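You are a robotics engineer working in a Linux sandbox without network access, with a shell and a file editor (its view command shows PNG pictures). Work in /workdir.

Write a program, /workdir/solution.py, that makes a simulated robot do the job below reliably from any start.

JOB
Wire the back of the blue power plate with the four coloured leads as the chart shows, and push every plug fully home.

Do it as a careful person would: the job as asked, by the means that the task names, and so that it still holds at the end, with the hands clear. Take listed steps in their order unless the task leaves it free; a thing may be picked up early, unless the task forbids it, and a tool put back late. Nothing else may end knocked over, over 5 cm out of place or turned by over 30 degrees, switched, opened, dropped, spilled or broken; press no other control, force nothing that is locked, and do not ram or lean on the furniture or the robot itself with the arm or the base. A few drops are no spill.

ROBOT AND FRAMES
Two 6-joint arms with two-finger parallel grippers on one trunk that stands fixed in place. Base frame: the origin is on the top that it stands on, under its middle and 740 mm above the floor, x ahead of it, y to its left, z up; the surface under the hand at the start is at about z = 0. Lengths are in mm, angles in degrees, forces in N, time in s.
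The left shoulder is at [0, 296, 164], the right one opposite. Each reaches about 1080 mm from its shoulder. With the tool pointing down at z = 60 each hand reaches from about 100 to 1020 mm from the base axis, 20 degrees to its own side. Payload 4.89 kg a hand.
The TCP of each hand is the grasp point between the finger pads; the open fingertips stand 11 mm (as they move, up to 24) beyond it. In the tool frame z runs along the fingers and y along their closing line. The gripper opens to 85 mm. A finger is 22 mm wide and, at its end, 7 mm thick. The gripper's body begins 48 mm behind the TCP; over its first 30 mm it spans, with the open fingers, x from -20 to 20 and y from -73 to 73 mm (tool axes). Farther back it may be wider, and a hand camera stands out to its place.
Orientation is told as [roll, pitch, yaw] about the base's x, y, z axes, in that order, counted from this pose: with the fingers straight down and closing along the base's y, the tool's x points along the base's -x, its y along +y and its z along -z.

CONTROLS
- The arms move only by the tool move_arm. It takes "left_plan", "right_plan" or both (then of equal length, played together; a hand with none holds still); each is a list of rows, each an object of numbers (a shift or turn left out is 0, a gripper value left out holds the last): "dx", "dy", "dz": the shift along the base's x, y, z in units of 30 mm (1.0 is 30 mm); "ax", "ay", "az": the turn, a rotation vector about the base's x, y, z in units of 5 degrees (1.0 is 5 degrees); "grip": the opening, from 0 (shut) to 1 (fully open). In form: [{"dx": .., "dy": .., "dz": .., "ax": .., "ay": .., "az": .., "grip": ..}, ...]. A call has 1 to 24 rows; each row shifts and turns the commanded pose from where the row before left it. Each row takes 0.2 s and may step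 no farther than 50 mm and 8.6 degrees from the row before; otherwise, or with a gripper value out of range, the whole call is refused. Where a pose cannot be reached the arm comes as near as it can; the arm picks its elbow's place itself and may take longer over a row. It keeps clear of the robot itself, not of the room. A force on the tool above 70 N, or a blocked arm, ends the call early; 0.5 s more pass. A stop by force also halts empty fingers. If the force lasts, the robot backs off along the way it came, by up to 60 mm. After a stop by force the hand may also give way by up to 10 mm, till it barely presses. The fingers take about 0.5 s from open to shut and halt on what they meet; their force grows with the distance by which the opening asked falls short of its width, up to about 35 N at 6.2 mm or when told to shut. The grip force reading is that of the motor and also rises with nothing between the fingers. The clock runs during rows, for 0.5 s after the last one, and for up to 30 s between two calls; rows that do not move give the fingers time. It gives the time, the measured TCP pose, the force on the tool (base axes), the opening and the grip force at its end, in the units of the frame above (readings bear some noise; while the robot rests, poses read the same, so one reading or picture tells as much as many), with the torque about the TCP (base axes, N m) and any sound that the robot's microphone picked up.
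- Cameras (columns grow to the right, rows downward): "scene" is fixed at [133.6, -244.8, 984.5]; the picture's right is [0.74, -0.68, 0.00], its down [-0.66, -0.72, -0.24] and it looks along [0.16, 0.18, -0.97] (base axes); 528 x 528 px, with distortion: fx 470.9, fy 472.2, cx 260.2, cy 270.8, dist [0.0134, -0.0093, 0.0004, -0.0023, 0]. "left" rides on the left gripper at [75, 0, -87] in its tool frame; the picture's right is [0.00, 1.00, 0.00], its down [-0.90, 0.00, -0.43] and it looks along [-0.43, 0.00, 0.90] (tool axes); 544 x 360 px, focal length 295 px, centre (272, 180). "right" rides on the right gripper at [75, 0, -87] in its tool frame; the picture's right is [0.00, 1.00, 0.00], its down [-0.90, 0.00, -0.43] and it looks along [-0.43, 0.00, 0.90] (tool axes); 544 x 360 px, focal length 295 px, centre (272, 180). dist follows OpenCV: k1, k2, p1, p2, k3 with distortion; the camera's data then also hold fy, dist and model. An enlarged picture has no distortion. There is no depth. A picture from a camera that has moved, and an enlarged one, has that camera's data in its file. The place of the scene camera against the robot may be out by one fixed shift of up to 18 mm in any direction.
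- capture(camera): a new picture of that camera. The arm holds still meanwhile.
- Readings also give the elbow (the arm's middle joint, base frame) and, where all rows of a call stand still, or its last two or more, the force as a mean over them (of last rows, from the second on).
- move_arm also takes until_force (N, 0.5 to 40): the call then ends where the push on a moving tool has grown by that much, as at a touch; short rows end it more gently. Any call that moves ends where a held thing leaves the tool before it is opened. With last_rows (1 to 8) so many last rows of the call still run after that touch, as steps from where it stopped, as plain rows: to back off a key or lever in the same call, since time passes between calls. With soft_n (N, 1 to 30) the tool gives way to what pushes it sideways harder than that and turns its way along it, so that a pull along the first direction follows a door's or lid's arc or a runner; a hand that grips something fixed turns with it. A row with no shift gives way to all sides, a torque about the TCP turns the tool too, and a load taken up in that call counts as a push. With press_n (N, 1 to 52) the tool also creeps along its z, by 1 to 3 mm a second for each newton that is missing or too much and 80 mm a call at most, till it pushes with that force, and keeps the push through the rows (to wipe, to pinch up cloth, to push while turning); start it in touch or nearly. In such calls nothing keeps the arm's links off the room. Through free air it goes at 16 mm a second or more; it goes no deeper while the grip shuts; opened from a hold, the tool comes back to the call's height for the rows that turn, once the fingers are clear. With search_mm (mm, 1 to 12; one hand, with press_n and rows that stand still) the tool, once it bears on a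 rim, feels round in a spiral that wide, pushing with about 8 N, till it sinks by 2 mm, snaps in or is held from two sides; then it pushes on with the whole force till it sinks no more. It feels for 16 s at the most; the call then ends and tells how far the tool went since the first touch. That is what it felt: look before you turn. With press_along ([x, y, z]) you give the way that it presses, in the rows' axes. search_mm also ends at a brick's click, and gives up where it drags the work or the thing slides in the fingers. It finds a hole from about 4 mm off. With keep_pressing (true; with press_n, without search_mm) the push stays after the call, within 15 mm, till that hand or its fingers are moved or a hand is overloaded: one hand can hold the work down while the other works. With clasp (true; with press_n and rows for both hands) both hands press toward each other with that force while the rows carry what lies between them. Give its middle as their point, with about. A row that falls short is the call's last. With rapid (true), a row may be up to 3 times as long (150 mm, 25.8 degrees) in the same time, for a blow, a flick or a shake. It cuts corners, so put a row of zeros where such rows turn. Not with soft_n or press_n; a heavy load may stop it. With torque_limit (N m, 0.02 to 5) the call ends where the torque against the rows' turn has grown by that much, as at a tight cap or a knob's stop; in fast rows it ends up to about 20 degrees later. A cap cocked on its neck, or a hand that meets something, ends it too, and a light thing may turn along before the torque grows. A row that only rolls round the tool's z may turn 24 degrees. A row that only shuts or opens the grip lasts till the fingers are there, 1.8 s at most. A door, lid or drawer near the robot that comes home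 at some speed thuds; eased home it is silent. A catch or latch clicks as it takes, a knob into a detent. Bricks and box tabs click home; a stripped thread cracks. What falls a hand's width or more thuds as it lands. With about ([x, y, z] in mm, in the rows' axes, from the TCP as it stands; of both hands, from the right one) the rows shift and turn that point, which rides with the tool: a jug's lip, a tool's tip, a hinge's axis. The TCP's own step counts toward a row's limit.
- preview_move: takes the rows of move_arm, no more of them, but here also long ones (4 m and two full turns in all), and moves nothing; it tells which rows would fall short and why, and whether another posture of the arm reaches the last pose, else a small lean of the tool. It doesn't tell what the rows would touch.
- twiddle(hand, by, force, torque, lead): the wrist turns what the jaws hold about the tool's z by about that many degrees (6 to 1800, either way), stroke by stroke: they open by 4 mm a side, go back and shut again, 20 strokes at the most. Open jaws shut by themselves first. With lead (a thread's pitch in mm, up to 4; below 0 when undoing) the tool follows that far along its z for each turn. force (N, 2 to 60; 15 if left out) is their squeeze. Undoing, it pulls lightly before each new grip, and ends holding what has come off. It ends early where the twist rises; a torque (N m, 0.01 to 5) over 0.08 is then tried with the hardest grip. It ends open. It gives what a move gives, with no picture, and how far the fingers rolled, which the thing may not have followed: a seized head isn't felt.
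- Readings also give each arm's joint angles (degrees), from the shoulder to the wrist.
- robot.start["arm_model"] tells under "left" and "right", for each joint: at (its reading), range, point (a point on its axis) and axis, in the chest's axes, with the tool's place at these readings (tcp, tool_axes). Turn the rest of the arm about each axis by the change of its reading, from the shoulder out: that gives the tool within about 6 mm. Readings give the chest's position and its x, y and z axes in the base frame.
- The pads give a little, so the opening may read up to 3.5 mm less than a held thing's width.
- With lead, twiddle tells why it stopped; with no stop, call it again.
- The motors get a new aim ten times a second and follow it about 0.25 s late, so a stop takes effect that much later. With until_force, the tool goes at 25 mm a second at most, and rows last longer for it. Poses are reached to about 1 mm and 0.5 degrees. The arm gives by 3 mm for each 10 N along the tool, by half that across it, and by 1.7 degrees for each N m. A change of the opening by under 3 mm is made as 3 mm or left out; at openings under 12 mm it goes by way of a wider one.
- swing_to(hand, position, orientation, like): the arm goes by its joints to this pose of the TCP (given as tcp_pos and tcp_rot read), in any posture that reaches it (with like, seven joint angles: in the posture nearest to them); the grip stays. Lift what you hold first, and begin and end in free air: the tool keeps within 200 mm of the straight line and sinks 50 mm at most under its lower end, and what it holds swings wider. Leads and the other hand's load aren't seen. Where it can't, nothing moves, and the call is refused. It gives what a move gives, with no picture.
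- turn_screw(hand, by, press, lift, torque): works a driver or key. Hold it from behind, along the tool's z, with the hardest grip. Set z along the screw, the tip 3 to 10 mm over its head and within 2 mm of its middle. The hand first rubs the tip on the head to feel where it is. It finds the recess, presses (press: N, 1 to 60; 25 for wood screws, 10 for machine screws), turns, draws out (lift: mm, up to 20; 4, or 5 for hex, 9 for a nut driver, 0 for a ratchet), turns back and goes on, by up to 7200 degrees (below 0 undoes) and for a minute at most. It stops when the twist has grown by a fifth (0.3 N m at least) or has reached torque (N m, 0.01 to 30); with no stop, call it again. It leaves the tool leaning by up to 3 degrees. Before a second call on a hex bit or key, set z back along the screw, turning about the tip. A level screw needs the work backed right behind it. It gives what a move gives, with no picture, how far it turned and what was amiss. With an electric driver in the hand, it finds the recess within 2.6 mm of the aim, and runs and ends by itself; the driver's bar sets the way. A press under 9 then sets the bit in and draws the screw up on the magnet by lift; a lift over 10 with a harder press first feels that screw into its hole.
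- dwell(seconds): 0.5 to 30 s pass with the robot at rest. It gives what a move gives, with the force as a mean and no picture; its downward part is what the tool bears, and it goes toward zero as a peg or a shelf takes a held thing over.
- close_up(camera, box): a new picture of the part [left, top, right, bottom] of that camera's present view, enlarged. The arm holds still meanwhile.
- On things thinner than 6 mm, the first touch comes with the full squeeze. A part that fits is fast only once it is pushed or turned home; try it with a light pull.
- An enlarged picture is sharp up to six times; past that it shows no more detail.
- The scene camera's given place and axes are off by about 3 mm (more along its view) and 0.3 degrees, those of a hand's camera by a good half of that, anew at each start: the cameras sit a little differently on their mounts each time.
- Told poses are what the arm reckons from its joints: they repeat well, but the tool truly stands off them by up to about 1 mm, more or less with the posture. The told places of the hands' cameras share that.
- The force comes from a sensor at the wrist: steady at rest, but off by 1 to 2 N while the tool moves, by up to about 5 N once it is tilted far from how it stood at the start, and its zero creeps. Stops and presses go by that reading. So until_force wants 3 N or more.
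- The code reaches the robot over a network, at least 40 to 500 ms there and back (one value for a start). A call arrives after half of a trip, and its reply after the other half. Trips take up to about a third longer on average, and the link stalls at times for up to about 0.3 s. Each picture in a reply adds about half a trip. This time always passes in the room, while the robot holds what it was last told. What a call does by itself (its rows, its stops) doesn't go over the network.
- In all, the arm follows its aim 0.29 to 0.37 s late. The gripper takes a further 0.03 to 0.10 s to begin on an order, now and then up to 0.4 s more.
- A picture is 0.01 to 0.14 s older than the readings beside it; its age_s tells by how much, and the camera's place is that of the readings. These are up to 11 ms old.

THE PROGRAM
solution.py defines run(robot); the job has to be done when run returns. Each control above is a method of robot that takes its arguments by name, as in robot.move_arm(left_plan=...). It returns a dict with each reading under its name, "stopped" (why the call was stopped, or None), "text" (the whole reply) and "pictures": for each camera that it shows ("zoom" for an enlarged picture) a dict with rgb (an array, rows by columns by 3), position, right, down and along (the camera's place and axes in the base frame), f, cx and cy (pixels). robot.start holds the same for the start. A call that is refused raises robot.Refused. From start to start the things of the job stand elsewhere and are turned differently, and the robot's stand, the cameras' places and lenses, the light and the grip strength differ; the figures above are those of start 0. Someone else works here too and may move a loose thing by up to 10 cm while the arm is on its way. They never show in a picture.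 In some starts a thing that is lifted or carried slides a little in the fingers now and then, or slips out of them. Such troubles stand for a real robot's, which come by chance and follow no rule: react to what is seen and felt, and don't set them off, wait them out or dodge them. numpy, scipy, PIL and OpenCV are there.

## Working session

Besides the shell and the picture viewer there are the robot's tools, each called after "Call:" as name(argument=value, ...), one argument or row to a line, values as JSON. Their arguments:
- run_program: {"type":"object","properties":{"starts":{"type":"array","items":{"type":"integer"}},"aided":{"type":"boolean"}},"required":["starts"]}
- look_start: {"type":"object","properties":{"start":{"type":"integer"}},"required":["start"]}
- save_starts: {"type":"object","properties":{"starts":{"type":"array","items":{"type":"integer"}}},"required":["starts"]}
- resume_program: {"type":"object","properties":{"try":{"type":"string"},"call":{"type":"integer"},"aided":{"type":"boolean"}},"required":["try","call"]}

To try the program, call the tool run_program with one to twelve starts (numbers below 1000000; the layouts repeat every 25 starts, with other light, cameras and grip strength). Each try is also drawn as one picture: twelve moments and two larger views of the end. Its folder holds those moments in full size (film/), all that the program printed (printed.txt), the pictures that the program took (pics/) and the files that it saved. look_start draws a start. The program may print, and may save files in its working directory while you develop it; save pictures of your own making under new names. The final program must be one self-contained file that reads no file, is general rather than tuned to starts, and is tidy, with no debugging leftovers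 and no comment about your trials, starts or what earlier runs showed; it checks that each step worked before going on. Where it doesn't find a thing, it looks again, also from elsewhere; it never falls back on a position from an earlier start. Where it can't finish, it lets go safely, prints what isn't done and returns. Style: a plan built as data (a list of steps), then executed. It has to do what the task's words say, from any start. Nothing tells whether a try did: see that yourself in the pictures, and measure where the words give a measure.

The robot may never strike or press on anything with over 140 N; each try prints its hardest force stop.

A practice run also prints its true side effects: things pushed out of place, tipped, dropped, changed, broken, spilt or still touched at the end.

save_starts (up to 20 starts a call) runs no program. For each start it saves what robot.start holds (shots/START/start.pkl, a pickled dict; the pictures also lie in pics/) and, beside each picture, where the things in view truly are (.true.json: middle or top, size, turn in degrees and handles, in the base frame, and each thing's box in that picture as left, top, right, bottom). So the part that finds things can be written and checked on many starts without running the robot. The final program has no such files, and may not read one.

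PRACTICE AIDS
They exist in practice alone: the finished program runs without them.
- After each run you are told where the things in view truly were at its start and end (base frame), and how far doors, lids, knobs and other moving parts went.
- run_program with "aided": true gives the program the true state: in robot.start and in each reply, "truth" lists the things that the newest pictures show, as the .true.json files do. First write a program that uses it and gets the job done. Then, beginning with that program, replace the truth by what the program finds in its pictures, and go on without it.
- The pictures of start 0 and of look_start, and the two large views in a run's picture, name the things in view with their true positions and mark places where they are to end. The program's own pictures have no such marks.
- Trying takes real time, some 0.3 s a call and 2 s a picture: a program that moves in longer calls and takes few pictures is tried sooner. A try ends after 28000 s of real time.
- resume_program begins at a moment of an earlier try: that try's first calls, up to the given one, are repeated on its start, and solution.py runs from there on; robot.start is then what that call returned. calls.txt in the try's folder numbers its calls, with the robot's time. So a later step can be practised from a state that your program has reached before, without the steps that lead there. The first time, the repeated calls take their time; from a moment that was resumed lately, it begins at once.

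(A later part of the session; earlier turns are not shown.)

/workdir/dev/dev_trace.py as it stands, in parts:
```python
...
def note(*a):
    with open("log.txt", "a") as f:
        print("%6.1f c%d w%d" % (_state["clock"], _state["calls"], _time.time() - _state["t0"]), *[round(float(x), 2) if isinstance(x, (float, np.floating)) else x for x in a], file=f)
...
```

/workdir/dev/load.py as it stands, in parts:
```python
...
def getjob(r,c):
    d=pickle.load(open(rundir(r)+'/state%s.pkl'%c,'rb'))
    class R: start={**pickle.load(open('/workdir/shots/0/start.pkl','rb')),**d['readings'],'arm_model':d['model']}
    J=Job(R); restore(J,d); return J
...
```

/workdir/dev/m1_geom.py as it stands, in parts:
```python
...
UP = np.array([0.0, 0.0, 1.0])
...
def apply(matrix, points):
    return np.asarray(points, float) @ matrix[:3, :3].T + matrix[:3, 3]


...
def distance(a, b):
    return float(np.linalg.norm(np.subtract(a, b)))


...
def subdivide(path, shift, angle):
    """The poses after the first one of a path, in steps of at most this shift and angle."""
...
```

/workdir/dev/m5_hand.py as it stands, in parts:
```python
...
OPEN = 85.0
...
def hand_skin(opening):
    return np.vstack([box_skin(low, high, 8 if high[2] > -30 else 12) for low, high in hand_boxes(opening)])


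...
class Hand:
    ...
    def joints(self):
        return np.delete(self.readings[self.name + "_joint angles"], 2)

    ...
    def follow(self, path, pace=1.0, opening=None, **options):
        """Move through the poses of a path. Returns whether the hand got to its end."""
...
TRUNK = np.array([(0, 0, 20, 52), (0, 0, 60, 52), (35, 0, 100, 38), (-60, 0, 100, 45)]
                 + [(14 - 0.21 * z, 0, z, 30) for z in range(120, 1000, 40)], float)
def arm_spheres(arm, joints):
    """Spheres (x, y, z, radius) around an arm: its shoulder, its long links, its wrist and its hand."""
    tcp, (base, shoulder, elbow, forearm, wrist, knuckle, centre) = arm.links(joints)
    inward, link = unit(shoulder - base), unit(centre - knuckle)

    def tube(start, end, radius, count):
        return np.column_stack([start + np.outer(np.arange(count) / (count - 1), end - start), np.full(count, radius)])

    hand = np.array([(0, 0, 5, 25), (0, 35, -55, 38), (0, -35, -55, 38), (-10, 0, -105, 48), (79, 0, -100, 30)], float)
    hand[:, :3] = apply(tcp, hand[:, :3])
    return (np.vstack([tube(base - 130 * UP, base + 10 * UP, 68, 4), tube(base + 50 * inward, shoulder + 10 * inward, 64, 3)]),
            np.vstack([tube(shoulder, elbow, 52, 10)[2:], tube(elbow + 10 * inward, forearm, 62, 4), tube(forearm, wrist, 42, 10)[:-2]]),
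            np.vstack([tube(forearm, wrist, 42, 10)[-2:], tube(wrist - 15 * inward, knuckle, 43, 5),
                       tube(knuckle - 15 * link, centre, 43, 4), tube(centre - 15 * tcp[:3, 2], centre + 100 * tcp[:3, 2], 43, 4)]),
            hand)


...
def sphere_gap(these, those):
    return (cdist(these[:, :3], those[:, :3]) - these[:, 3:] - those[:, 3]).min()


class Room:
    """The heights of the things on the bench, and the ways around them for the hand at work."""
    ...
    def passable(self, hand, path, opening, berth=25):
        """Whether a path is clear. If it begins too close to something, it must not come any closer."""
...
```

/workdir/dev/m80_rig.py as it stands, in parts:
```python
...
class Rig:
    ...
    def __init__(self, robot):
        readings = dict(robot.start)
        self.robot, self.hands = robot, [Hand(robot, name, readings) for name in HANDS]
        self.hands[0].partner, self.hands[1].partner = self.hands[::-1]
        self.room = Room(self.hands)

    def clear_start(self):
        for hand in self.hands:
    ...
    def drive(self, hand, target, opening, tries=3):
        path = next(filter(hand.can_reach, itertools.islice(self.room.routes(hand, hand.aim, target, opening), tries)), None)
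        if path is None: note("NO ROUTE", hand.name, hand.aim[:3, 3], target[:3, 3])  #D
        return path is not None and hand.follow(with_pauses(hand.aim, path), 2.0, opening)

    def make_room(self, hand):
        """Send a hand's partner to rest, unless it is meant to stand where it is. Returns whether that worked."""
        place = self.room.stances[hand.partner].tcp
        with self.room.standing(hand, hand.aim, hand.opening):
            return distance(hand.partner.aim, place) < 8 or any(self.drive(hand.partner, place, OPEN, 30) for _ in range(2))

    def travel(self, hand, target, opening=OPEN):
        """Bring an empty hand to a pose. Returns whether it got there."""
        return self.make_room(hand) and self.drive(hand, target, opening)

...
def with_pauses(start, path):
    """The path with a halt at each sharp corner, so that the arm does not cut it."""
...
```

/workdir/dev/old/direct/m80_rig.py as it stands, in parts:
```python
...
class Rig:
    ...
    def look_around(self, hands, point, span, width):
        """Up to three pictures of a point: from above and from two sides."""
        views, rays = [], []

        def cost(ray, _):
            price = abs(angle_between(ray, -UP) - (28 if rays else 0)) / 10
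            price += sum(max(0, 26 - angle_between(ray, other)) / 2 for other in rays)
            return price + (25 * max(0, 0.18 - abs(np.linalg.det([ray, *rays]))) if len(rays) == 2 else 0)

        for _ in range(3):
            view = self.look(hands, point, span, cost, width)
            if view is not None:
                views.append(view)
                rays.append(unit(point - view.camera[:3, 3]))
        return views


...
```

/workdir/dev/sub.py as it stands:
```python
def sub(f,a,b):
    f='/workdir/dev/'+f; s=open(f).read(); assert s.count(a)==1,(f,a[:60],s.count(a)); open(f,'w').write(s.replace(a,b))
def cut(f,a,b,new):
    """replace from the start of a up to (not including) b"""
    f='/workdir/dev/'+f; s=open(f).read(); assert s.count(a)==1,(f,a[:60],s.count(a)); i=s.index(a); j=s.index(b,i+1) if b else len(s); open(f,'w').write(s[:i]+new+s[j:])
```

```bash
cd /workdir/dev; cat > q5.py <<'E'
from load import *
out=[]
for d in sorted(glob.glob('/workdir/runs/02[4-9]*')+glob.glob('/workdir/runs/03*')):
    r=d.split('/')[-1]
    ks=[int(re.findall(r'state(\d+)',f)[0]) for f in glob.glob(d+'/state*.pkl')]
    if not ks: continue
    try: J=getjob(r,max(ks))
    except Exception as e: print(r,'skip'); continue
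    for l in open(d+'/log.txt'):
        m=re.match(r' *[\d.]+ c(\d+) w\d+ +mv (\w) \d+ (?:\{.*?\})? (\[.*?\]) (\[.*?\]) F.* o ([\d.]+)',l)
        if m:
            h=J.hands[m[2]=='r']; h.readings[h.name+'_tcp_pos']=eval(m[3]); h.readings[h.name+'_tcp_rot']=eval(m[4])
            j=h.arm.joints(h.tcp)
            if j is None: continue
            s,li,w,p=arm_spheres(h.arm,j); g=sphere_gap(p,s); g2=sphere_gap(p,li)
            if min(g,g2)<50: out.append((round(g),round(g2),r,m[1],m[2],m[3],m[5]))
out.sort(key=lambda o:min(o[:2]))
print(len(out))
for o in out[:40]: print(*o)
E
python3 q5.py
```

```text
113
14 92 026_start167 552 r [168.3, -559.8, 26.3] 22.4
14 92 026_start167 553 r [168.2, -560.0, 26.3] 2.1
16 107 026_start153 90 r [144.8, -254.9, 132.2] 85.2
16 91 026_start160 331 r [284.4, -441.5, 92.2] 0.0
16 91 026_start160 332 r [284.5, -441.5, 92.0] 0.0
16 91 026_start160 336 r [284.7, -442.2, 92.2] 0.0
16 91 026_start160 341 r [271.7, -505.7, 92.0] 0.0
17 70 031_start200 848 r [340.9, -280.2, 144.6] 84.7
18 92 026_start160 337 r [284.9, -442.3, 91.8] 0.0
18 92 026_start160 342 r [271.9, -506.0, 91.6] 0.0
19 65 026_start157 621 r [257.4, -204.0, 210.7] 85.3
20 92 026_start167 551 r [168.5, -565.5, 38.1] 22.4
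22 70 026_start157 866 l [226.4, 171.1, 211.3] 85.3
23 71 026_start157 867 l [226.2, 171.3, 211.3] 85.3
25 90 026_start153 82 r [103.9, -255.4, 130.9] 85.2
446 25 031_start200 131 r [230.4, -856.4, 449.2] 85.1
26 103 026_start162 78 r [200.7, -381.2, 137.1] 85.1
27 89 026_start160 330 r [284.1, -442.5, 121.7] 0.0
27 89 026_start160 335 r [283.9, -442.5, 121.3] 0.0
27 89 026_start160 340 r [271.1, -504.9, 121.7] 0.0
28 89 026_start160 326 r [280.0, -445.4, 81.6] 12.0
28 89 026_start160 327 r [280.0, -445.4, 81.5] 18.9
29 100 026_start160 495 r [267.7, -537.3, 92.9] 0.0
29 100 026_start160 496 r [267.2, -537.1, 91.8] 0.0
30 88 026_start160 315 r [278.8, -444.3, 92.7] 12.0
30 96 026_start167 865 r [240.2, -522.1, 129.5] 85.1
31 89 026_start160 316 r [280.4, -443.8, 92.8] 12.0
32 88 026_start153 484 r [84.1, -180.8, 133.8] 85.2
49 32 026_start160 692 r [54.7, -499.8, 298.5] 84.9
32 77 026_start160 994 r [208.7, -373.8, 132.8] 85.1
34 70 026_start159 105 r [228.4, -384.7, 172.4] 4.0
35 62 026_start156 405 r [320.8, -313.2, 130.2] 85.0
35 88 026_start160 312 r [280.3, -443.6, 106.3] 12.0
35 88 026_start160 314 r [280.3, -443.7, 106.3] 12.0
35 90 026_start160 343 r [271.8, -505.8, 135.7] 0.0
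36 110 026_start153 401 r [271.8, -384.7, 26.3] 13.6
36 110 026_start153 402 r [271.8, -384.6, 26.2] 1.6
36 90 026_start160 338 r [284.6, -442.1, 137.5] 0.0
37 110 026_start153 400 r [272.5, -383.9, 27.5] 13.6
37 123 026_start160 1305 r [270.7, -360.7, 92.0] 0.0
```

```bash
cd /workdir/dev; ls ../runs/026_start159/film ../runs/031_start209/film; ls ../runs/026_start159/pics | sed -n 1,5p; ls ../runs/026_start159/pics | wc -l; sed -n 100,108p ../runs/026_start159/calls.txt | cut -c1-200; sed -n 80,95p ../runs/026_start159/log.txt | cut -c1-250;  sed -n 80,92p ../runs/031_start209/log.txt | cut -c1-250; ls ../shots/9 ../shots/9/pics
```

```text
../runs/026_start159/film:
00_0s.png
01_53s.png
02_97s.png
03_265s.png
04_443s.png
05_683s.png
06_943s.png
07_1180s.png
08_1454s.png
09_1985s.png
10_2441s.png
11_2901s.png

../runs/031_start209/film:
00_0s.png
01_53s.png
02_102s.png
03_171s.png
04_286s.png
05_468s.png
06_770s.png
07_1002s.png
08_1245s.png
09_1454s.png
10_1811s.png
11_2136s.png
000_left.json
000_left.png
000_right.json
000_right.png
000_scene.json
1130
100 125.5 s close_up
101 127.1 s move_arm
102 128.8 s move_arm
103 130.2 s move_arm
104 131.6 s move_arm
105 141.8 s move_arm
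106 146.5 s move_arm
107 169.8 s move_arm
108 191.0 s move_arm
 117.2 c96 w110 examine [27, 28, 29] yellow 0.71 [0.69 0.6  0.68 0.96] at [275.7  33.1   6.5] pin [ 0.04  1.   -0.05] boot [-1.    0.04 -0.02]
 117.2 c96 w119 choice right p1.4 [276.  33.] PIN24 t2 o22 m2.9 [-150.    0.] s0
 125.0 c98 w125    mv r 10  [344.7, -391.5, 74.5] [0.1, 2.9, -18.8] F [-0.2, -0.1, 0.2] [0.0, -0.03, 0.02] o 22.0
 125.0 c100 w125    view 30 right [ 279.42 -371.56  163.88] [ 0.36 -0.12 -0.92] 775
 125.0 c100 w126 before grip [30] yellow 0.91 [0.84 0.99 0.92 0.97] d [-0.05  0.37 -0.49] [-0.55 -1.15  0.06]
 127.1 c101 w127    mv r 3  [343.4, -391.4, 38.0] [0.1, 2.9, -18.8] F [0.1, 0.0, 0.5] [-0.02, 0.03, 0.01] o 22.0
 128.8 c102 w128    mv r 3 {'until_force': 7} [342.5, -389.2, 25.1] [0.1, 2.9, -18.3] F [-0.1, -0.3, 0.3] [0.03, -0.01, 0.01] o 22.0
 130.2 c103 w129    mv r 2 {'until_force': 7} [343.3, -388.5, 24.4] [0.1, 2.9, -18.3] F [0.0, -0.2, 0.8] [-0.01, -0.02, 0.01] o 22.0 stopped in row 2 (right hand): the force on the tool changed by as much as was asked; the commanded pose now lies on 
 131.6 c104 w130    mv r 1  [343.3, -388.5, 24.7] [0.1, 2.9, -18.3] F [0.1, -0.2, 1.4] [-0.02, 0.05, 0.01] o 4.0
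 131.6 c104 w130 pinched [0.27 0.72 0.25] 4.0
 141.8 c105 w150    mv r 24 {'until_force': 9} [228.4, -384.7, 172.4] [-0.1, 9.7, -18.2] F [2.1, -1.5, 1.8] [-0.05, 0.07, 0.03] o 4.0 the right upper arm leant on something, up to 9 N stopped in row 8 (right hand): the force on the tool changed by as
 146.5 c106 w161    mv r 19  [343.0, -387.5, 26.5] [0.4, 3.1, -18.7] F [1.1, 1.0, 11.2] [0.04, 0.11, 0.03] o 4.0 the right upper arm leant on something, up to 8 N
 169.8 c107 w211    mv r 18 {'until_force': 11} [549.2, 17.1, 173.7] [0.1, 0.5, -18.7] F [-0.8, -0.2, -0.1] [0.02, -0.13, -0.01] o 4.0
 169.8 c107 w211 tug 70 1 [-170.  143.  174.] [-170.  143.  174.]
 191.0 c108 w259    mv r 18 {'until_force': 11} [410.2, -464.5, 173.5] [0.2, 0.5, -18.7] F [0.0, 0.6, 0.3] [-0.08, 0.0, -0.01] o 4.0
 191.0 c108 w259 tug -70 2 [331. 143. 174.] [331. 143. 174.]
 102.0 c96 w161 examine [27, 28, 29] yellow 0.69 [0.71 0.61 0.53 0.99] at [274.9  31.3   7. ] pin [ 0.04  1.   -0.03] boot [-1.    0.04  0.05]
 102.0 c96 w172 choice right p1.5 [275.  31.] PIN23 t1 o22 m2.9 [-150.    0.] s0
 111.8 c98 w178    mv r 10  [344.5, -389.8, 74.7] [0.1, 1.9, -18.0] F [-0.1, 0.1, 0.9] [-0.03, -0.03, 0.02] o 22.0
 111.8 c100 w179    view 30 right [ 273.95 -365.99  162.62] [ 0.38 -0.13 -0.92] 777
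 111.8 c100 w179 before grip [30] yellow 0.83 [0.79 0.9  0.75 0.97] d [-0.24 -0.16 -0.18] [-3.32  1.2  -0.5 ]
 113.2 c101 w179    mv r 3  [344.0, -389.3, 38.2] [0.1, 2.0, -18.0] F [-0.3, 0.0, 0.7] [0.0, -0.07, 0.02] o 22.0
 114.6 c102 w181    mv r 3 {'until_force': 7} [343.0, -389.9, 25.1] [0.1, 1.9, -18.0] F [-0.6, 0.2, 1.0] [-0.04, -0.1, 0.0] o 22.0
 115.7 c103 w181    mv r 2 {'until_force': 7} [343.5, -389.0, 25.0] [-0.4, 1.9, -18.5] F [-0.2, 0.1, 0.9] [-0.02, -0.04, -0.01] o 22.0
 116.8 c104 w183    mv r 1  [343.5, -389.0, 24.9] [-0.4, 1.9, -18.5] F [-0.1, 0.4, 0.7] [-0.06, -0.03, 0.0] o 4.0
 116.8 c104 w183 pinched [0.33 0.36 0.21] 4.0
 145.2 c105 w235    mv r 24 {'until_force': 9} [367.4, -106.1, 324.9] [-0.1, 36.2, -18.0] F [1.2, 0.7, 0.0] [-0.11, -0.02, 0.08] o 4.0 the right upper arm leant on something, up to 9 N
 152.0 c106 w248    mv r 6 {'until_force': 9} [434.9, 26.1, 323.5] [0.3, 45.0, -17.7] F [1.7, 0.9, 0.0] [-0.14, -0.01, 0.14] o 4.0
 152.0 c107 w249    view 31 right [440.61  24.8  438.02] [-0.32  0.1  -0.94] 520
../shots/9:
pics
start.pkl

../shots/9/pics:
000_left.json
000_left.png
000_left.true.json
000_right.json
000_right.png
000_right.true.json
000_scene.json
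000_scene.png
000_scene.true.json
```

```bash
cd /workdir/dev; python3 - <<'E'
import re
s=open('q5.py').read()
s=s.replace("g2=sphere_gap(p,li)","sk=apply(h.tcp,hand_skin(round(float(m[5])))); D=cdist(sk,np.vstack([s,li])[:,:3])-np.vstack([s,li])[:,3]; g2=D.min(); at=hand_skin(round(float(m[5])))[D.min(1).argmin()].round()")
s=s.replace("m[3],m[5]))","m[3],m[5],at,D.min(0).argmin()))").replace("key=lambda o:min(o[:2])","key=lambda o:o[1]").replace("out[:40]","out[:25]")
s+='''
J=getjob('031_start209',51); h=J.hands[1]
for t in subdivide(pickle.load(open('/tmp/path.pkl','rb')),15,5.7):
    j=h.arm.joints(t); s,li,w,p=arm_spheres(h.arm,j); S=np.vstack([s,li]); D=cdist(apply(t,hand_skin(4)),S[:,:3])-S[:,3]
    if D.min()<40: print(t[:3,3].round(),j.round(),round(sphere_gap(p,s)),round(D.min()),hand_skin(4)[D.min(1).argmin()].round(),D.min(0).argmin())
'''
open('q6.py','w').write(s)
E
python3 q6.py
```

```text
154
19 -1 026_start157 621 r [257.4, -204.0, 210.7] 85.3 [114. -29. -68.] 6
22 -1 026_start157 866 l [226.4, 171.1, 211.3] 85.3 [114.  29. -68.] 6
23 0 026_start157 867 l [226.2, 171.3, 211.3] 85.3 [114.  29. -68.] 6
16 0 026_start160 331 r [284.4, -441.5, 92.2] 0.0 [114.  29. -68.] 6
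16 1 026_start160 332 r [284.5, -441.5, 92.0] 0.0 [114.  29. -68.] 6
16 1 026_start160 336 r [284.7, -442.2, 92.2] 0.0 [114.  29. -68.] 6
17 1 031_start200 848 r [340.9, -280.2, 144.6] 84.7 [114. -29. -68.] 6
18 2 026_start160 337 r [284.9, -442.3, 91.8] 0.0 [114.  29. -68.] 6
28 3 026_start160 326 r [280.0, -445.4, 81.6] 12.0 [114. -29. -68.] 6
28 3 026_start160 327 r [280.0, -445.4, 81.5] 18.9 [114. -29. -68.] 6
14 3 026_start167 552 r [168.3, -559.8, 26.3] 22.4 [114.  17. -68.] 5
14 3 026_start167 553 r [168.2, -560.0, 26.3] 2.1 [114.  17. -68.] 5
30 5 026_start160 315 r [278.8, -444.3, 92.7] 12.0 [114. -29. -68.] 6
27 5 026_start160 330 r [284.1, -442.5, 121.7] 0.0 [114.  29. -68.] 6
27 5 026_start160 335 r [283.9, -442.5, 121.3] 0.0 [114.  29. -68.] 6
25 6 026_start153 82 r [103.9, -255.4, 130.9] 85.2 [114. -29. -68.] 6
31 6 026_start160 316 r [280.4, -443.8, 92.8] 12.0 [114. -29. -68.] 6
20 6 026_start167 551 r [168.5, -565.5, 38.1] 22.4 [114.  17. -68.] 5
32 7 026_start153 484 r [84.1, -180.8, 133.8] 85.2 [114.  29. -68.] 6
16 8 026_start160 341 r [271.7, -505.7, 92.0] 0.0 [114. -29. -68.] 5
18 9 026_start160 342 r [271.9, -506.0, 91.6] 0.0 [114. -29. -68.] 5
35 11 026_start160 312 r [280.3, -443.6, 106.3] 12.0 [114. -29. -68.] 6
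35 11 026_start160 314 r [280.3, -443.7, 106.3] 12.0 [114. -29. -68.] 6
27 11 026_start160 340 r [271.1, -504.9, 121.7] 0.0 [114. -29. -68.] 5
35 12 026_start156 405 r [320.8, -313.2, 130.2] 85.0 [114. -29. -68.] 6
[ 292. -386.  137.] [-26. -38. 145. 102.  91.  -7.] 56 34 [114.  29. -68.] 6
[ 279. -385.  142.] [-27. -41. 144.  98.  91.  -9.] 49 26 [114.  29. -68.] 6
[ 267. -385.  147.] [-28. -43. 144.  94.  91. -10.] 42 21 [114.  29. -68.] 6
[ 254. -384.  153.] [-30. -46. 144.  91.  91. -12.] 37 19 [114.  29. -68.] 6
[ 241. -383.  158.] [-32. -49. 144.  87.  92. -13.] 34 19 [114.  29. -68.] 6
[ 228. -383.  164.] [-34. -52. 143.  83.  92. -15.] 29 22 [114.   6. -68.] 5
[ 228. -383.  174.] [-33. -52. 142.  81.  92. -15.] 32 34 [114.   6. -68.] 5
[ 228. -383.  184.] [-33. -51. 140.  79.  93. -15.] 33 39 [ 17.  31. -10.] 6
```

```bash
cd /workdir/dev; sed -n 92,104p ../runs/031_start209/log.txt | cut -c1-250; ls ../runs/026_start159/pics | grep -E "^10[4-6]"; cat > q5.py <<'E'
from load import *
out=[]
for d in sorted(glob.glob('/workdir/runs/02[4-9]*')+glob.glob('/workdir/runs/03*')):
    r=d.split('/')[-1]
    ks=[int(re.findall(r'state(\d+)',f)[0]) for f in glob.glob(d+'/state*.pkl')]
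    if not ks: continue
    try: J=getjob(r,max(ks))
    except Exception as e: print(r,'skip'); continue
    for l in open(d+'/log.txt'):
        m=re.match(r' *[\d.]+ c(\d+) w\d+ +mv (\w) \d+ (?:\{.*?\})? (\[.*?\]) (\[.*?\]) F.* o ([\d.]+)',l)
        if m:
            h=J.hands[m[2]=='r']; h.readings[h.name+'_tcp_pos']=eval(m[3]); h.readings[h.name+'_tcp_rot']=eval(m[4])
            j=h.arm.joints(h.tcp)
            if j is None: continue
            s,li,w,p=arm_spheres(h.arm,j); g=sphere_gap(li,TRUNK)
            out.append((round(g),r,m[1],m[2],m[3],j.round(),li[7,:3].round()))
out.sort(key=lambda o:o[0])
for o in out[:12]: print(*o)
out.sort(key=lambda o:o[5][1])
for o in out[:8]: print(*o)
E
python3 q5.py
```

```text
 152.0 c107 w249    view 31 right [440.61  24.8  438.02] [-0.32  0.1  -0.94] 520
 152.0 c107 w249 by pin [31] yellow 0.7 [0.93 0.34 0.33 0.97] d [0.06 0.64 0.06] [-1.37  0.11 -0.42]
 152.0 c107 w249 park [ -60. -125.    6.]
 157.5 c109 w257    mv l 18  [326.0, 62.4, 413.5] [-44.9, -2.2, 69.6] F [-0.4, 0.0, 0.7] [0.02, 0.0, 0.02] o 23.1
 159.3 c111 w259    mv l 5  [376.0, 46.4, 359.7] [-44.9, -2.2, 69.6] F [-0.3, -0.1, 0.6] [0.03, 0.0, 0.04] o 23.1
 161.0 c112 w261    mv l 4 {'until_force': 6} [388.7, 41.9, 348.6] [-44.8, -2.2, 69.6] F [0.1, -0.5, 1.0] [0.11, 0.11, 0.06] o 23.1 stopped in row 4 (left hand): the force on the tool changed by as much as was asked; the commanded pose now lies on th
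 161.0 c112 w261 MISSED False 23.1
 162.1 c113 w262    mv l 1  [388.7, 41.9, 348.5] [-44.8, -2.2, 69.6] F [0.5, -0.6, 0.5] [0.09, 0.07, 0.04] o 28.3
 164.1 c114 w265    mv l 7  [321.5, 64.2, 419.8] [-44.9, -2.2, 69.6] F [0.7, -0.9, 0.2] [0.11, 0.06, 0.05] o 28.3
 170.7 c116 w274    mv l 22  [613.1, 499.3, 424.4] [-0.2, -0.3, -0.1] F [-0.7, -0.7, 0.5] [0.09, -0.1, 0.0] o 85.2
 171.7 c117 w275    mv r 2 {'until_force': 9} [436.0, 25.6, 322.3] [0.2, 44.7, -17.8] F [1.1, 0.8, -0.2] [-0.12, -0.06, 0.11] o 4.0
 171.7 c118 w276    view 32 right [440.92  24.5  437.21] [-0.31  0.1  -0.94] 516
 171.7 c118 w276 by pin [32] yellow 0.69 [0.9  0.38 0.33 0.97] d [0.79 0.43 0.44] [-2.11 -0.44 -0.53]
1040_zoom.json
1040_zoom.png
1043_zoom.json
1043_zoom.png
1046_zoom.json
1046_zoom.png
104_zoom.json
104_zoom.png
1050_right.json
1050_right.png
1053_right.json
1053_right.png
1056_right.json
1056_right.png
1059_right.json
1059_right.png
1062_right.json
1062_right.png
1065_right.json
1065_right.png
1068_zoom.json
1068_zoom.png
21 026_start160 333 r [284.3, -441.4, 143.6] [-42. -45. 147. 101.  90. -12.] [ -77. -118.  462.]
22 026_start160 338 r [284.6, -442.1, 137.5] [-42. -45. 147. 102.  90. -12.] [ -74. -119.  464.]
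24 026_start160 1294 r [280.9, -430.2, 121.3] [ -40.  -46.  150.  104.   90. -100.] [ -87. -122.  461.]
25 026_start160 335 r [283.9, -442.5, 121.3] [-42. -44. 150. 106.  90. -12.] [ -70. -122.  469.]
25 026_start160 1297 r [281.9, -429.5, 136.0] [-39. -46. 148. 102.  90. -99.] [ -91. -123.  460.]
26 026_start160 330 r [284.1, -442.5, 121.7] [-42. -44. 150. 105.  90. -12.] [ -69. -122.  469.]
32 026_start160 1302 r [262.6, -506.0, 135.9] [-61. -47. 148. 101.  90. -60.] [ 24. -84. 454.]
33 026_start167 475 r [379.8, -230.6, 458.8] [-40. -43. 114.  45.  27. 118.] [ -75. -131.  475.]
34 026_start167 476 r [380.5, -231.2, 459.7] [-40. -43. 114.  45.  27. 118.] [ -74. -132.  476.]
34 026_start167 477 r [380.5, -231.1, 459.6] [-40. -43. 114.  45.  27. 118.] [ -75. -132.  476.]
35 026_start160 1295 r [281.9, -429.9, 92.0] [-39. -43. 154. 111.  90. -99.] [ -77. -134.  477.]
35 026_start160 1299 r [261.8, -505.2, 121.6] [-61. -46. 150. 104.  90. -61.] [ 26. -86. 457.]
169 026_start191 208 r [226.6, -178.5, 250.1] [-14. -66. 141.  79.  55. -96.] [-285. -199.  340.]
178 026_start157 866 l [226.4, 171.1, 211.3] [-11. -64. 147.  85.  54. -33.] [-291.  215.  347.]
179 026_start157 867 l [226.2, 171.3, 211.3] [-11. -64. 147.  86.  54. -32.] [-292.  217.  348.]
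194 026_start161 382 r [215.5, -206.0, 261.8] [ -5. -64. 138.  85.  68.  49.] [-309. -254.  351.]
172 026_start157 388 r [228.4, -237.7, 250.7] [-13. -63. 137.  81.  71. -22.] [-280. -207.  358.]
124 026_start157 621 r [257.4, -204.0, 210.7] [-23. -61. 144.  78.  54. -47.] [-232. -153.  369.]
139 031_start204 555 r [300.0, -326.5, 308.5] [-20. -61. 134.  97.  81. 161.] [-242. -165.  371.]
140 031_start204 463 r [299.7, -326.8, 307.3] [-20. -61. 134.  97.  81. 162.] [-243. -166.  370.]
```

View /workdir/runs/031_start209/film/03_171s.png

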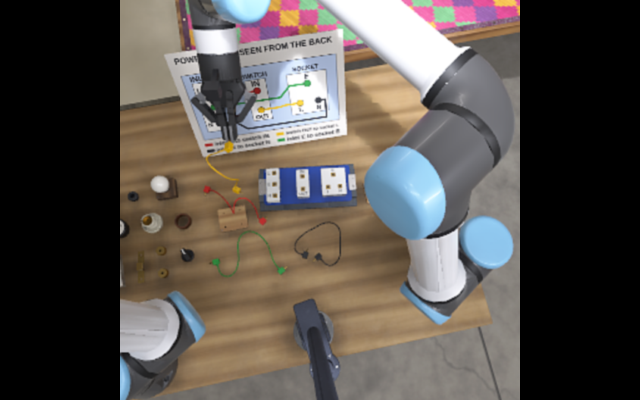

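```bash
cd /workdir/runs/026_start159; ls pics | grep -E "^(09[0-9]|10[0-9]|11[0-2])_.*png"; ls | grep -v -E "pkl$"
```

```text
093_zoom.png
096_zoom.png
100_zoom.png
104_zoom.png
108_zoom.png
111_zoom.png
calls.txt
film
film.png
log.txt
pics
printed.txt
solution.py
```

```bash
cd /workdir; cp solution.py dev/old/sol31.py; cat > solution.py <<'E'
import numpy as np, cv2
def run(robot):
    def show(r):
        print(r['right_tcp_pos'], r['right_tcp_rot'], r['right_ft_force'], r['right_ft_torque'], r['right_elbow'], r['stopped'], [l for l in r['text'].split('\n') if 'leant' in l])
    r = robot.move_arm(right_plan=[{'dz':95/30/4}]*4); show(r)
    r = robot.move_arm(right_plan=[{'dx':-76/30/4,'dy':4/30/4,'dz':27/30/4,'ay':5/5/4}]*4,until_force=9); show(r)
    for k in range(6):
        r = robot.move_arm(right_plan=[{'dx':-6.5/30,'dy':.3/30,'dz':2.8/30,'ay':.08}],until_force=9); show(r)
        if 'leant' in r['text']: break
    for k in range(5):
        if 'leant' in r['text']: break
        r = robot.move_arm(right_plan=[{'dz':4/30}],until_force=9); show(r)
    for c in ('scene','right','left'):
        cv2.imwrite('x_%s.png'%c, robot.capture(camera=c)['pictures'][c]['rgb'][...,::-1])
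E
```

```text
(no output)
```

Call:
resume_program(
  try="031_start209",
  call=104,
)

```text
start 209: the program ran to its end; ended at 133 s after 16 calls; force stops 0; side effects: pw yellow lead a is still touched; pw yellow lead is still touched; picture: runs/032_start209/film.png
truly, at the start (base frame, mm): red lead middle [381.0, 93.0, 22.0]; red plug middle [317.0, 35.0, 6.0], turned 5.0 degrees; red plug middle [449.0, 163.0, 6.0], turned 21.0 degrees; green lead middle [244.0, 104.0, 3.0]; green plug middle [250.0, 195.0, 6.0], turned 3.0 degrees; green plug middle [171.0, 28.0, 6.0], turned -32.0 degrees; yellow lead middle [298.0, -363.0, 29.0]; yellow plug middle [325.0, -383.0, 6.0], turned -68.0 degrees; yellow plug middle [215.0, -389.0, 6.0], turned 4.0 degrees; black lead middle [207.0, -96.0, 4.0]; black plug middle [192.0, -44.0, 6.0], turned 110.0 degrees; black plug middle [170.0, -68.0, 6.0], turned 24.0 degrees; wiring chart middle [610.0, -78.0, 133.0], turned -100.0 degrees; light bulb middle [490.0, 266.0, 41.0], turned -98.0 degrees; clamped power plate middle [366.0, -108.0, 25.0], turned -106.0 degrees; shade ring middle [386.0, 245.0, 8.0], turned -98.0 degrees
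truly, at the end (base frame, mm): red lead middle [381.0, 93.0, 22.0]; red plug middle [317.0, 35.0, 6.0], turned 5.0 degrees; red plug middle [449.0, 163.0, 6.0], turned 21.0 degrees; green lead middle [244.0, 104.0, 3.0]; green plug middle [250.0, 195.0, 6.0], turned 3.0 degrees; green plug middle [171.0, 28.0, 6.0], turned -32.0 degrees; yellow lead middle [223.0, -360.0, 117.0]; yellow plug middle [208.0, -377.0, 167.0], turned 0.0 degrees; yellow plug middle [213.0, -381.0, 9.0], turned -146.0 degrees; black lead middle [207.0, -96.0, 4.0]; black plug middle [192.0, -44.0, 6.0], turned 110.0 degrees; black plug middle [170.0, -68.0, 6.0], turned 24.0 degrees; clamped power plate middle [366.0, -108.0, 25.0], turned -106.0 degrees; fuse board leaflet middle [707.0, 604.0, 133.0], turned -98.0 degrees; cable bush middle [506.0, 415.0, 11.0], turned -98.0 degrees
[342.6, -388.5, 119.5] [-0.4, 2.0, -18.5] [-0.4, 0.2, -0.2] [-0.05, -0.07, 0.0] [-111.8, -344.8, 545.0] None []
[267.0, -385.0, 146.8] [-1.6, 6.6, -18.6] [0.4, 0.2, -0.2] [-0.03, 0.01, 0.0] [-193.9, -286.1, 477.9] None []
[260.6, -385.0, 149.6] [-2.1, 7.1, -18.6] [0.5, 0.6, -0.6] [-0.08, 0.03, -0.01] [-199.0, -282.9, 472.1] None []
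[254.1, -384.6, 152.4] [-2.1, 7.5, -18.7] [0.5, 0.3, 0.2] [-0.07, 0.0, 0.01] [-204.1, -276.0, 465.2] None []
[247.6, -384.6, 155.4] [-2.1, 7.9, -18.6] [0.6, 0.1, -0.3] [-0.02, 0.02, -0.01] [-208.1, -267.9, 457.1] None []
[241.4, -384.5, 158.5] [-2.1, 8.2, -18.7] [0.5, 0.1, 0.2] [-0.05, -0.01, -0.02] [-213.0, -260.0, 448.1] None []
[234.2, -383.2, 161.3] [-2.6, 8.6, -18.7] [0.6, 0.3, -0.1] [-0.07, 0.02, 0.01] [-218.0, -258.0, 441.9] None []
[227.8, -383.0, 163.6] [-2.6, 8.9, -18.7] [1.1, 0.6, 0.3] [-0.1, 0.06, 0.0] [-222.0, -249.0, 432.8] None []
[228.1, -383.1, 167.8] [-2.6, 9.0, -18.7] [0.6, 0.3, -0.2] [-0.06, 0.03, 0.0] [-221.0, -250.0, 432.8] None []
[227.5, -383.1, 171.9] [-2.6, 9.1, -18.7] [0.4, 0.0, -0.7] [-0.03, -0.01, -0.02] [-221.0, -250.0, 432.8] None []
[227.9, -383.2, 175.9] [-2.6, 9.0, -18.7] [0.4, 0.3, -0.5] [-0.07, 0.02, 0.0] [-221.0, -249.2, 432.9] None []
[228.1, -383.4, 180.0] [-2.6, 9.0, -18.7] [0.8, 0.9, -0.2] [-0.17, 0.05, 0.0] [-221.0, -249.2, 432.9] None []
[228.0, -383.1, 184.0] [-2.6, 9.0, -18.7] [0.4, 0.2, -0.7] [-0.03, 0.02, -0.02] [-220.9, -250.3, 433.0] None []
```

```bash
cd /workdir; cp dev/old/sol31.py solution.py; cd runs/032_start209; python3 -c "
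import cv2,numpy as np
a=cv2.imread('x_scene.png'); b=cv2.imread('x_right.png')
b=cv2.resize(b,(798,528))
cv2.imwrite('/workdir/v/a.png',np.hstack([a,b]))"
```

```text
(no output)
```

View /workdir/v/a.png

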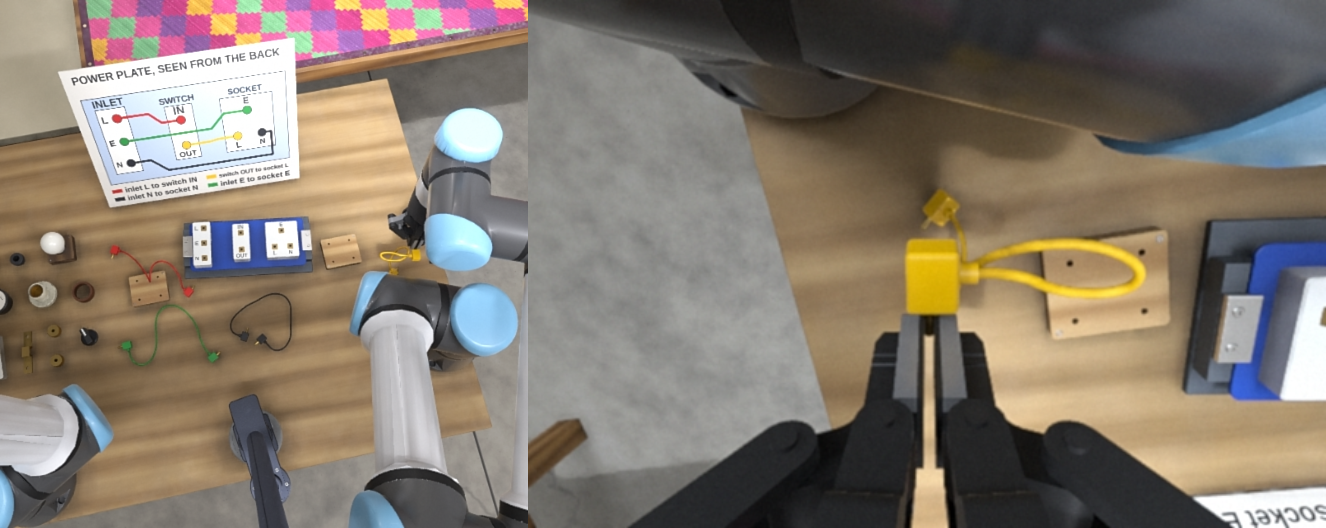

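```bash
cd /workdir/dev; mkdir -p old/v31; cp m*.py dev_trace.py old/v31/; cat > e.py <<'E'
from sub import *
sub('m5_hand.py','''    return (np.vstack([tube(base - 130 * UP, base + 10 * UP, 68, 4), tube(base + 50 * inward, shoulder + 10 * inward, 64, 3)]),
''','''    casing = tube(base + 50 * inward, shoulder + 10 * inward, 64, 3)
    return (np.vstack([tube(base - 130 * UP, base + 10 * UP, 68, 4), casing, casing + (0, 0, 40, 0)]),
''')
sub('m80_rig.py','''        self.room = Room(self.hands)
''','''        self.room = Room(self.hands)
        self.trails = {hand: [] for hand in self.hands}     # the paths that each hand has travelled
''')
sub('m80_rig.py','''        return path is not None and hand.follow(with_pauses(hand.aim, path), 2.0, opening)
''','''        if path is None:
            return False
        self.trails[hand].append([hand.aim] + path)
        return hand.follow(with_pauses(hand.aim, path), 2.0, opening)

    def retrace(self, hand):
        """Take a hand back along the path that brought it here, if that is still clear."""
        path = self.trails[hand].pop()[::-1] if self.trails[hand] else []
        if path and distance(path[0], hand.aim) < 8 and self.room.passable(hand, path, OPEN):
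            note("RETRACE", hand.name)  #D
            hand.follow(with_pauses(hand.aim, path[1:]), 2.0)
''')
sub('m80_rig.py','''            return distance(hand.partner.aim, place) < 8 or any(self.drive(hand.partner, place, OPEN, 30) for _ in range(2))
''','''            for _ in range(3):
                if distance(hand.partner.aim, place) < 8 or self.drive(hand.partner, place, OPEN, 30):
                    return True
                self.retrace(hand.partner)
        return False
''')
E
python3 e.py; python3 lg.py 031_start213 -q; python3 lg.py 031_start222 -q; grep -n -B4 -A3 "above 70\|force stop\|too high" ../runs/031_start213/log.txt | cut -c1-260 | head -30; cat dev_trace.py
```

```text
031_start213 c50 YELLOW1: ex24:0.81(268,45,6) ex27:0.81(56,127,6) {L p0.0 [57 128] PIN22 t4 m2.6 [-100 110] s0} <c103 rce': 7 21.6  3 : changed> o4.0 bp31:0.85[1,2,0,-2,-2,-1] P(40,-170) s0 switchOUT-90 ins(-0,-2,2)S pr-0.5 
c330 BLACK2: ex86:0.86(92,-160,5) {L p2.2 [93 -160] PIN-22 t3 m7.5 [50 -110] s0} o4.0 held90:0.68[-1,5,-1,2,-7,-3] TW91 s0 socketN-135 U94/3:b0.54 !c412 unwind -45.0 <c413 rce': 9 12.0  18 : changed> !c414 laid right [60. -155. 40.] 12.0 !c416 the lead is caught 
c416 BLACK2: ex106:0.78(24,-141,5) {L p3.1 [25 -142] PIN22 t1 o14 m6.0 [50 -110] s0} <c460 rce': 7 13.6  3 : changed> o4.0 s0 socketN-135 ins(-1,1,2)S <c496 press_n 0.0  3 : passed its limit at 73 N (the readings are from after the stop)> pr2.1  pr-0.7  pr-0.5(+2.6) !seen115:0.72,z-0.1 
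c608 RED2: ex148:0.85(-58,149,5) {R p1.1 [-58 150] PIN22 t2 m3.8 [-50 110] s0} o4.0 TW-107 s0 switchIN105 U154/3:r0.77 !c677 unwind -60.0 ins(0,-1,-1)S pr0.1(+1.9)  pr0.0  pr-0.0 
c912 LOOK THE PLATE OVER:  pr-0.1  pr-0.0  pr-0.1  pr0.1(+2.2) !seen208:0.74,z-0.5  pr-0.4  pr-0.1(+1.1) !seen211:0.81,z-0.1 
031_start222 c418 RED1: ex102:0.69(-76,-82,7) ex105:0.77(-285,51,5) P(-60,160) {L p6.0 [-286 51] cord26 t2 LAY} o2.0 P(-60,160) !c477 laid left [-220. 115. 40.] 2.0 
c479 RED1: ex118:0.69(-75,124,10)~ ex121:0.64(-222,150,6)~ ex124:0.75(-222,150,6)~ {R p0.0 [-222 150] PIN22 t1 m1.9 [-100 110] s0} o4.0 P(40,130) s0 inletL75 U130/3:r0.38 !c567 unwind -90.0 ins(-1,-1,0)S pr0.5(+2.2) 
c590 RED2: ex146:0.72(19,84,6)~ {R p2.4 [20 85] PIN22 t15 o14 m4.5 [-0 110] s15} o4.0 TW143 s15 switchIN75 ins(1,1,1)S pr0.3  <c674 press_n 0.0  4 : passed its limit at 70 N (the readings are from after the stop)> pr0.2(+2.6) !seen155:0.79,z-0.6  pr0.4 
c872 LOOK THE PLATE OVER:  pr-0.1  pr-0.4(+2.3) !seen200:0.72,z-0.7  pr-0.3  pr-0.5  pr-0.1(+2.3) !seen203:0.74,z-0.5  pr-0.3 

import pickle as _pickle, time as _time
np.set_printoptions(precision=2, suppress=True, linewidth=220)
_state = {"n": 0, "calls": 0, "clock": 0.0, "t0": _time.time(), "views": []}
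def note(*a):
    with open("log.txt", "a") as f:
        print("%6.1f c%d w%d" % (_state["clock"], _state["calls"], _time.time() - _state["t0"]), *[round(float(x), 2) if isinstance(x, (float, np.floating)) else x for x in a], file=f)
def trace_move(hand, rows, options, reply):
    _state["calls"] += 1; _state["clock"] = reply["clock"]; h = hand.name
    extra = [l for l in reply["text"].split("\n") if not l.startswith(("left_", "right_", "chest", "clock", "stops so far")) and "joints allow" not in l]
    note("   mv", h[0], len(rows), {k: v for k, v in options.items() if k != "rapid"} or "", reply[h + "_tcp_pos"], reply[h + "_tcp_rot"], "F", reply[h + "_ft_force"], reply[h + "_ft_torque"], "o", reply[h + "_opening"], *extra)
def trace_view(hand, view, shot):
    _state["calls"] += 1; view.id = _state["n"]; _state["n"] += 1
    note("   view", view.id, hand.name, view.camera[:3, 3], view.camera[:3, 2], round(view.focal))
    _state["views"].append((view, hand.name, hand.tcp, hand.opening, hand.trim.copy(), _state.get("truth")))
    flush_views(1)
def trace_plug(title, plug, views, plate, ref=None, tcp=None):
    _state.setdefault("plugs", []).append((title, [v.id for v in views], plug and plug.colour, None if plug is None else plug.frame, plug and plug.shown)); dump("plugs", _state["plugs"])
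    if plug is None: return note(title, [v.id for v in views], None)
    f = inverse(plate) @ plug.frame
    more = [] if ref is None else ["d", (plug.position - ref[:3, 3]) @ (np.eye(3) if tcp is None else tcp[:3, :3]), turn_between(ref, plug.frame) @ (np.eye(3) if tcp is None else tcp[:3, :3])]
    note(title, [v.id for v in views], plug.colour, plug.score, np.array(list(plug.shown.values())), *(more or ["at", f[:3, 3].round(1), "pin", f[:3, 0], "boot", f[:3, 1]]))
def trace_under(views, seat, plug, found):
    _state.setdefault("unders", []).append(([v.id for v in views], seat, plug)); dump("unders", _state["unders"])
    note("under", [v.id for v in views], found[1], found[0], found[2])
def trace_choice(choice, plate):
    plug, k, m = choice
    if plug is None: return note("choice", k.hand.name, "p%.1f" % k.price, apply(inverse(plate), k.tcp[:3, 3]).round()[:2], "TUG0 t%d o%d" % (angle_between(k.tcp[:3, 2], -UP), k.opening), "LAY")
    h = inverse(k.tcp) @ plug.frame
    note("choice", k.hand.name, "p%.1f" % k.price, apply(inverse(plate), plug.position).round()[:2], "%s%d t%d o%d" % ("PIN" if held_by_pin(h) else "cord", h[0, 3], angle_between(k.tcp[:3, 2], -UP), k.opening),
         *(["m%.1f" % m.price, apply(inverse(plate), m.frame[:3, 3]).round()[:2], "s%d" % round(bearing(m.grip.tool[:, 2]))] if m else ["LAY"]))
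def _snapshot(job):
    d = {k: v for k, v in job.__dict__.items() if k not in ("rig", "room", "hands", "attempts", "calibrated")}
    return dict(job=d, hands=[(h.offset, h.trim, h.cast, h.aim, h.mount, {k: v for k, v in h.lens.items()} if _state.get("full") else None) for h in job.hands], 
                bench=cv2.imencode(".png", (job.room.bench * 10).astype(np.uint16))[1], model=job.hands[0].readings["arm_model"], readings={k: v for k, v in job.hands[0].readings.items() if k.startswith(("left_", "right_", "chest"))})
def trace_step(step):
    job = _state["job"]
    if step.title.startswith("push") and step.arguments[1] in job.confirmed: return
    if step.title.startswith("connect") and len(job.free_terminals(step.arguments[0])) + step.arguments[1] <= 2: return
    _state["last"] = _state["calls"]
    note("STEP", step.title); d = _snapshot(job); d["title"] = step.title; dump("state%d" % _state["calls"], d)
def restore(job, d):
    job.__dict__.update(d["job"]); job.room.set_rest(job.hands[1], np.clip(bearing(job.plate[:3, 3] - job.hands[1].arm.base) - 130, -150, -80)); job.room.bench = job.room.ground = cv2.imdecode(d["bench"], -1) / 10.0
    for h, v in zip(job.hands, d["hands"]):
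        h.offset, h.trim, h.cast, h.aim, h.mount = v[:5]
def skip_step(job, step):
    d = _state.get("resume")
    if d is None: return False
    if d["title"] != step.title: return True
    restore(job, _state.pop("resume")); return False
def flush_views(keep=0):
    while len(_state["views"]) > keep:
        view, name, tcp, opening, trim, truth = _state["views"].pop(0)
        _pickle.dump(dict(png=cv2.imencode(".png", view.rgb)[1], hidden=cv2.imencode(".png", view.hidden)[1], camera=view.camera, focal=view.focal, centre=view.centre, cast=view.cast, hand=name, tcp=tcp, opening=opening, trim=trim, truth=truth), open("v%03d.pkl" % view.id, "wb"))
def dump(name, data):
    _pickle.dump(data, open(name + ".pkl", "wb"))
class _Spy:
    def __init__(self, robot):
        self._r = robot; self.start = dict(robot.start)
        if "resume" in _state:
            lens = dict(rgb=np.zeros((360, 544, 3), np.uint8), f=295, cx=272, cy=180, position=[0, 0, 0], right=[1, 0, 0], down=[0, 1, 0], along=[0, 0, 1])
            self.start = {**_state["resume"]["readings"], **robot.start, "arm_model": _state["resume"]["model"], "pictures": {"left": lens, "right": lens}}
    def __getattr__(self, k):
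        a = getattr(self._r, k)
        if k in ("capture", "close_up"):
            def f(**kw):
                o = a(**kw); _state["truth"] = o.get("truth"); return o
            return f
        if k == "preview_move": _state["calls"] += 1
        return a
_run = run
def run(robot):
    try:
        _run(_Spy(robot))
    finally:
        flush_views(); note("cpu", _time.process_time())
```

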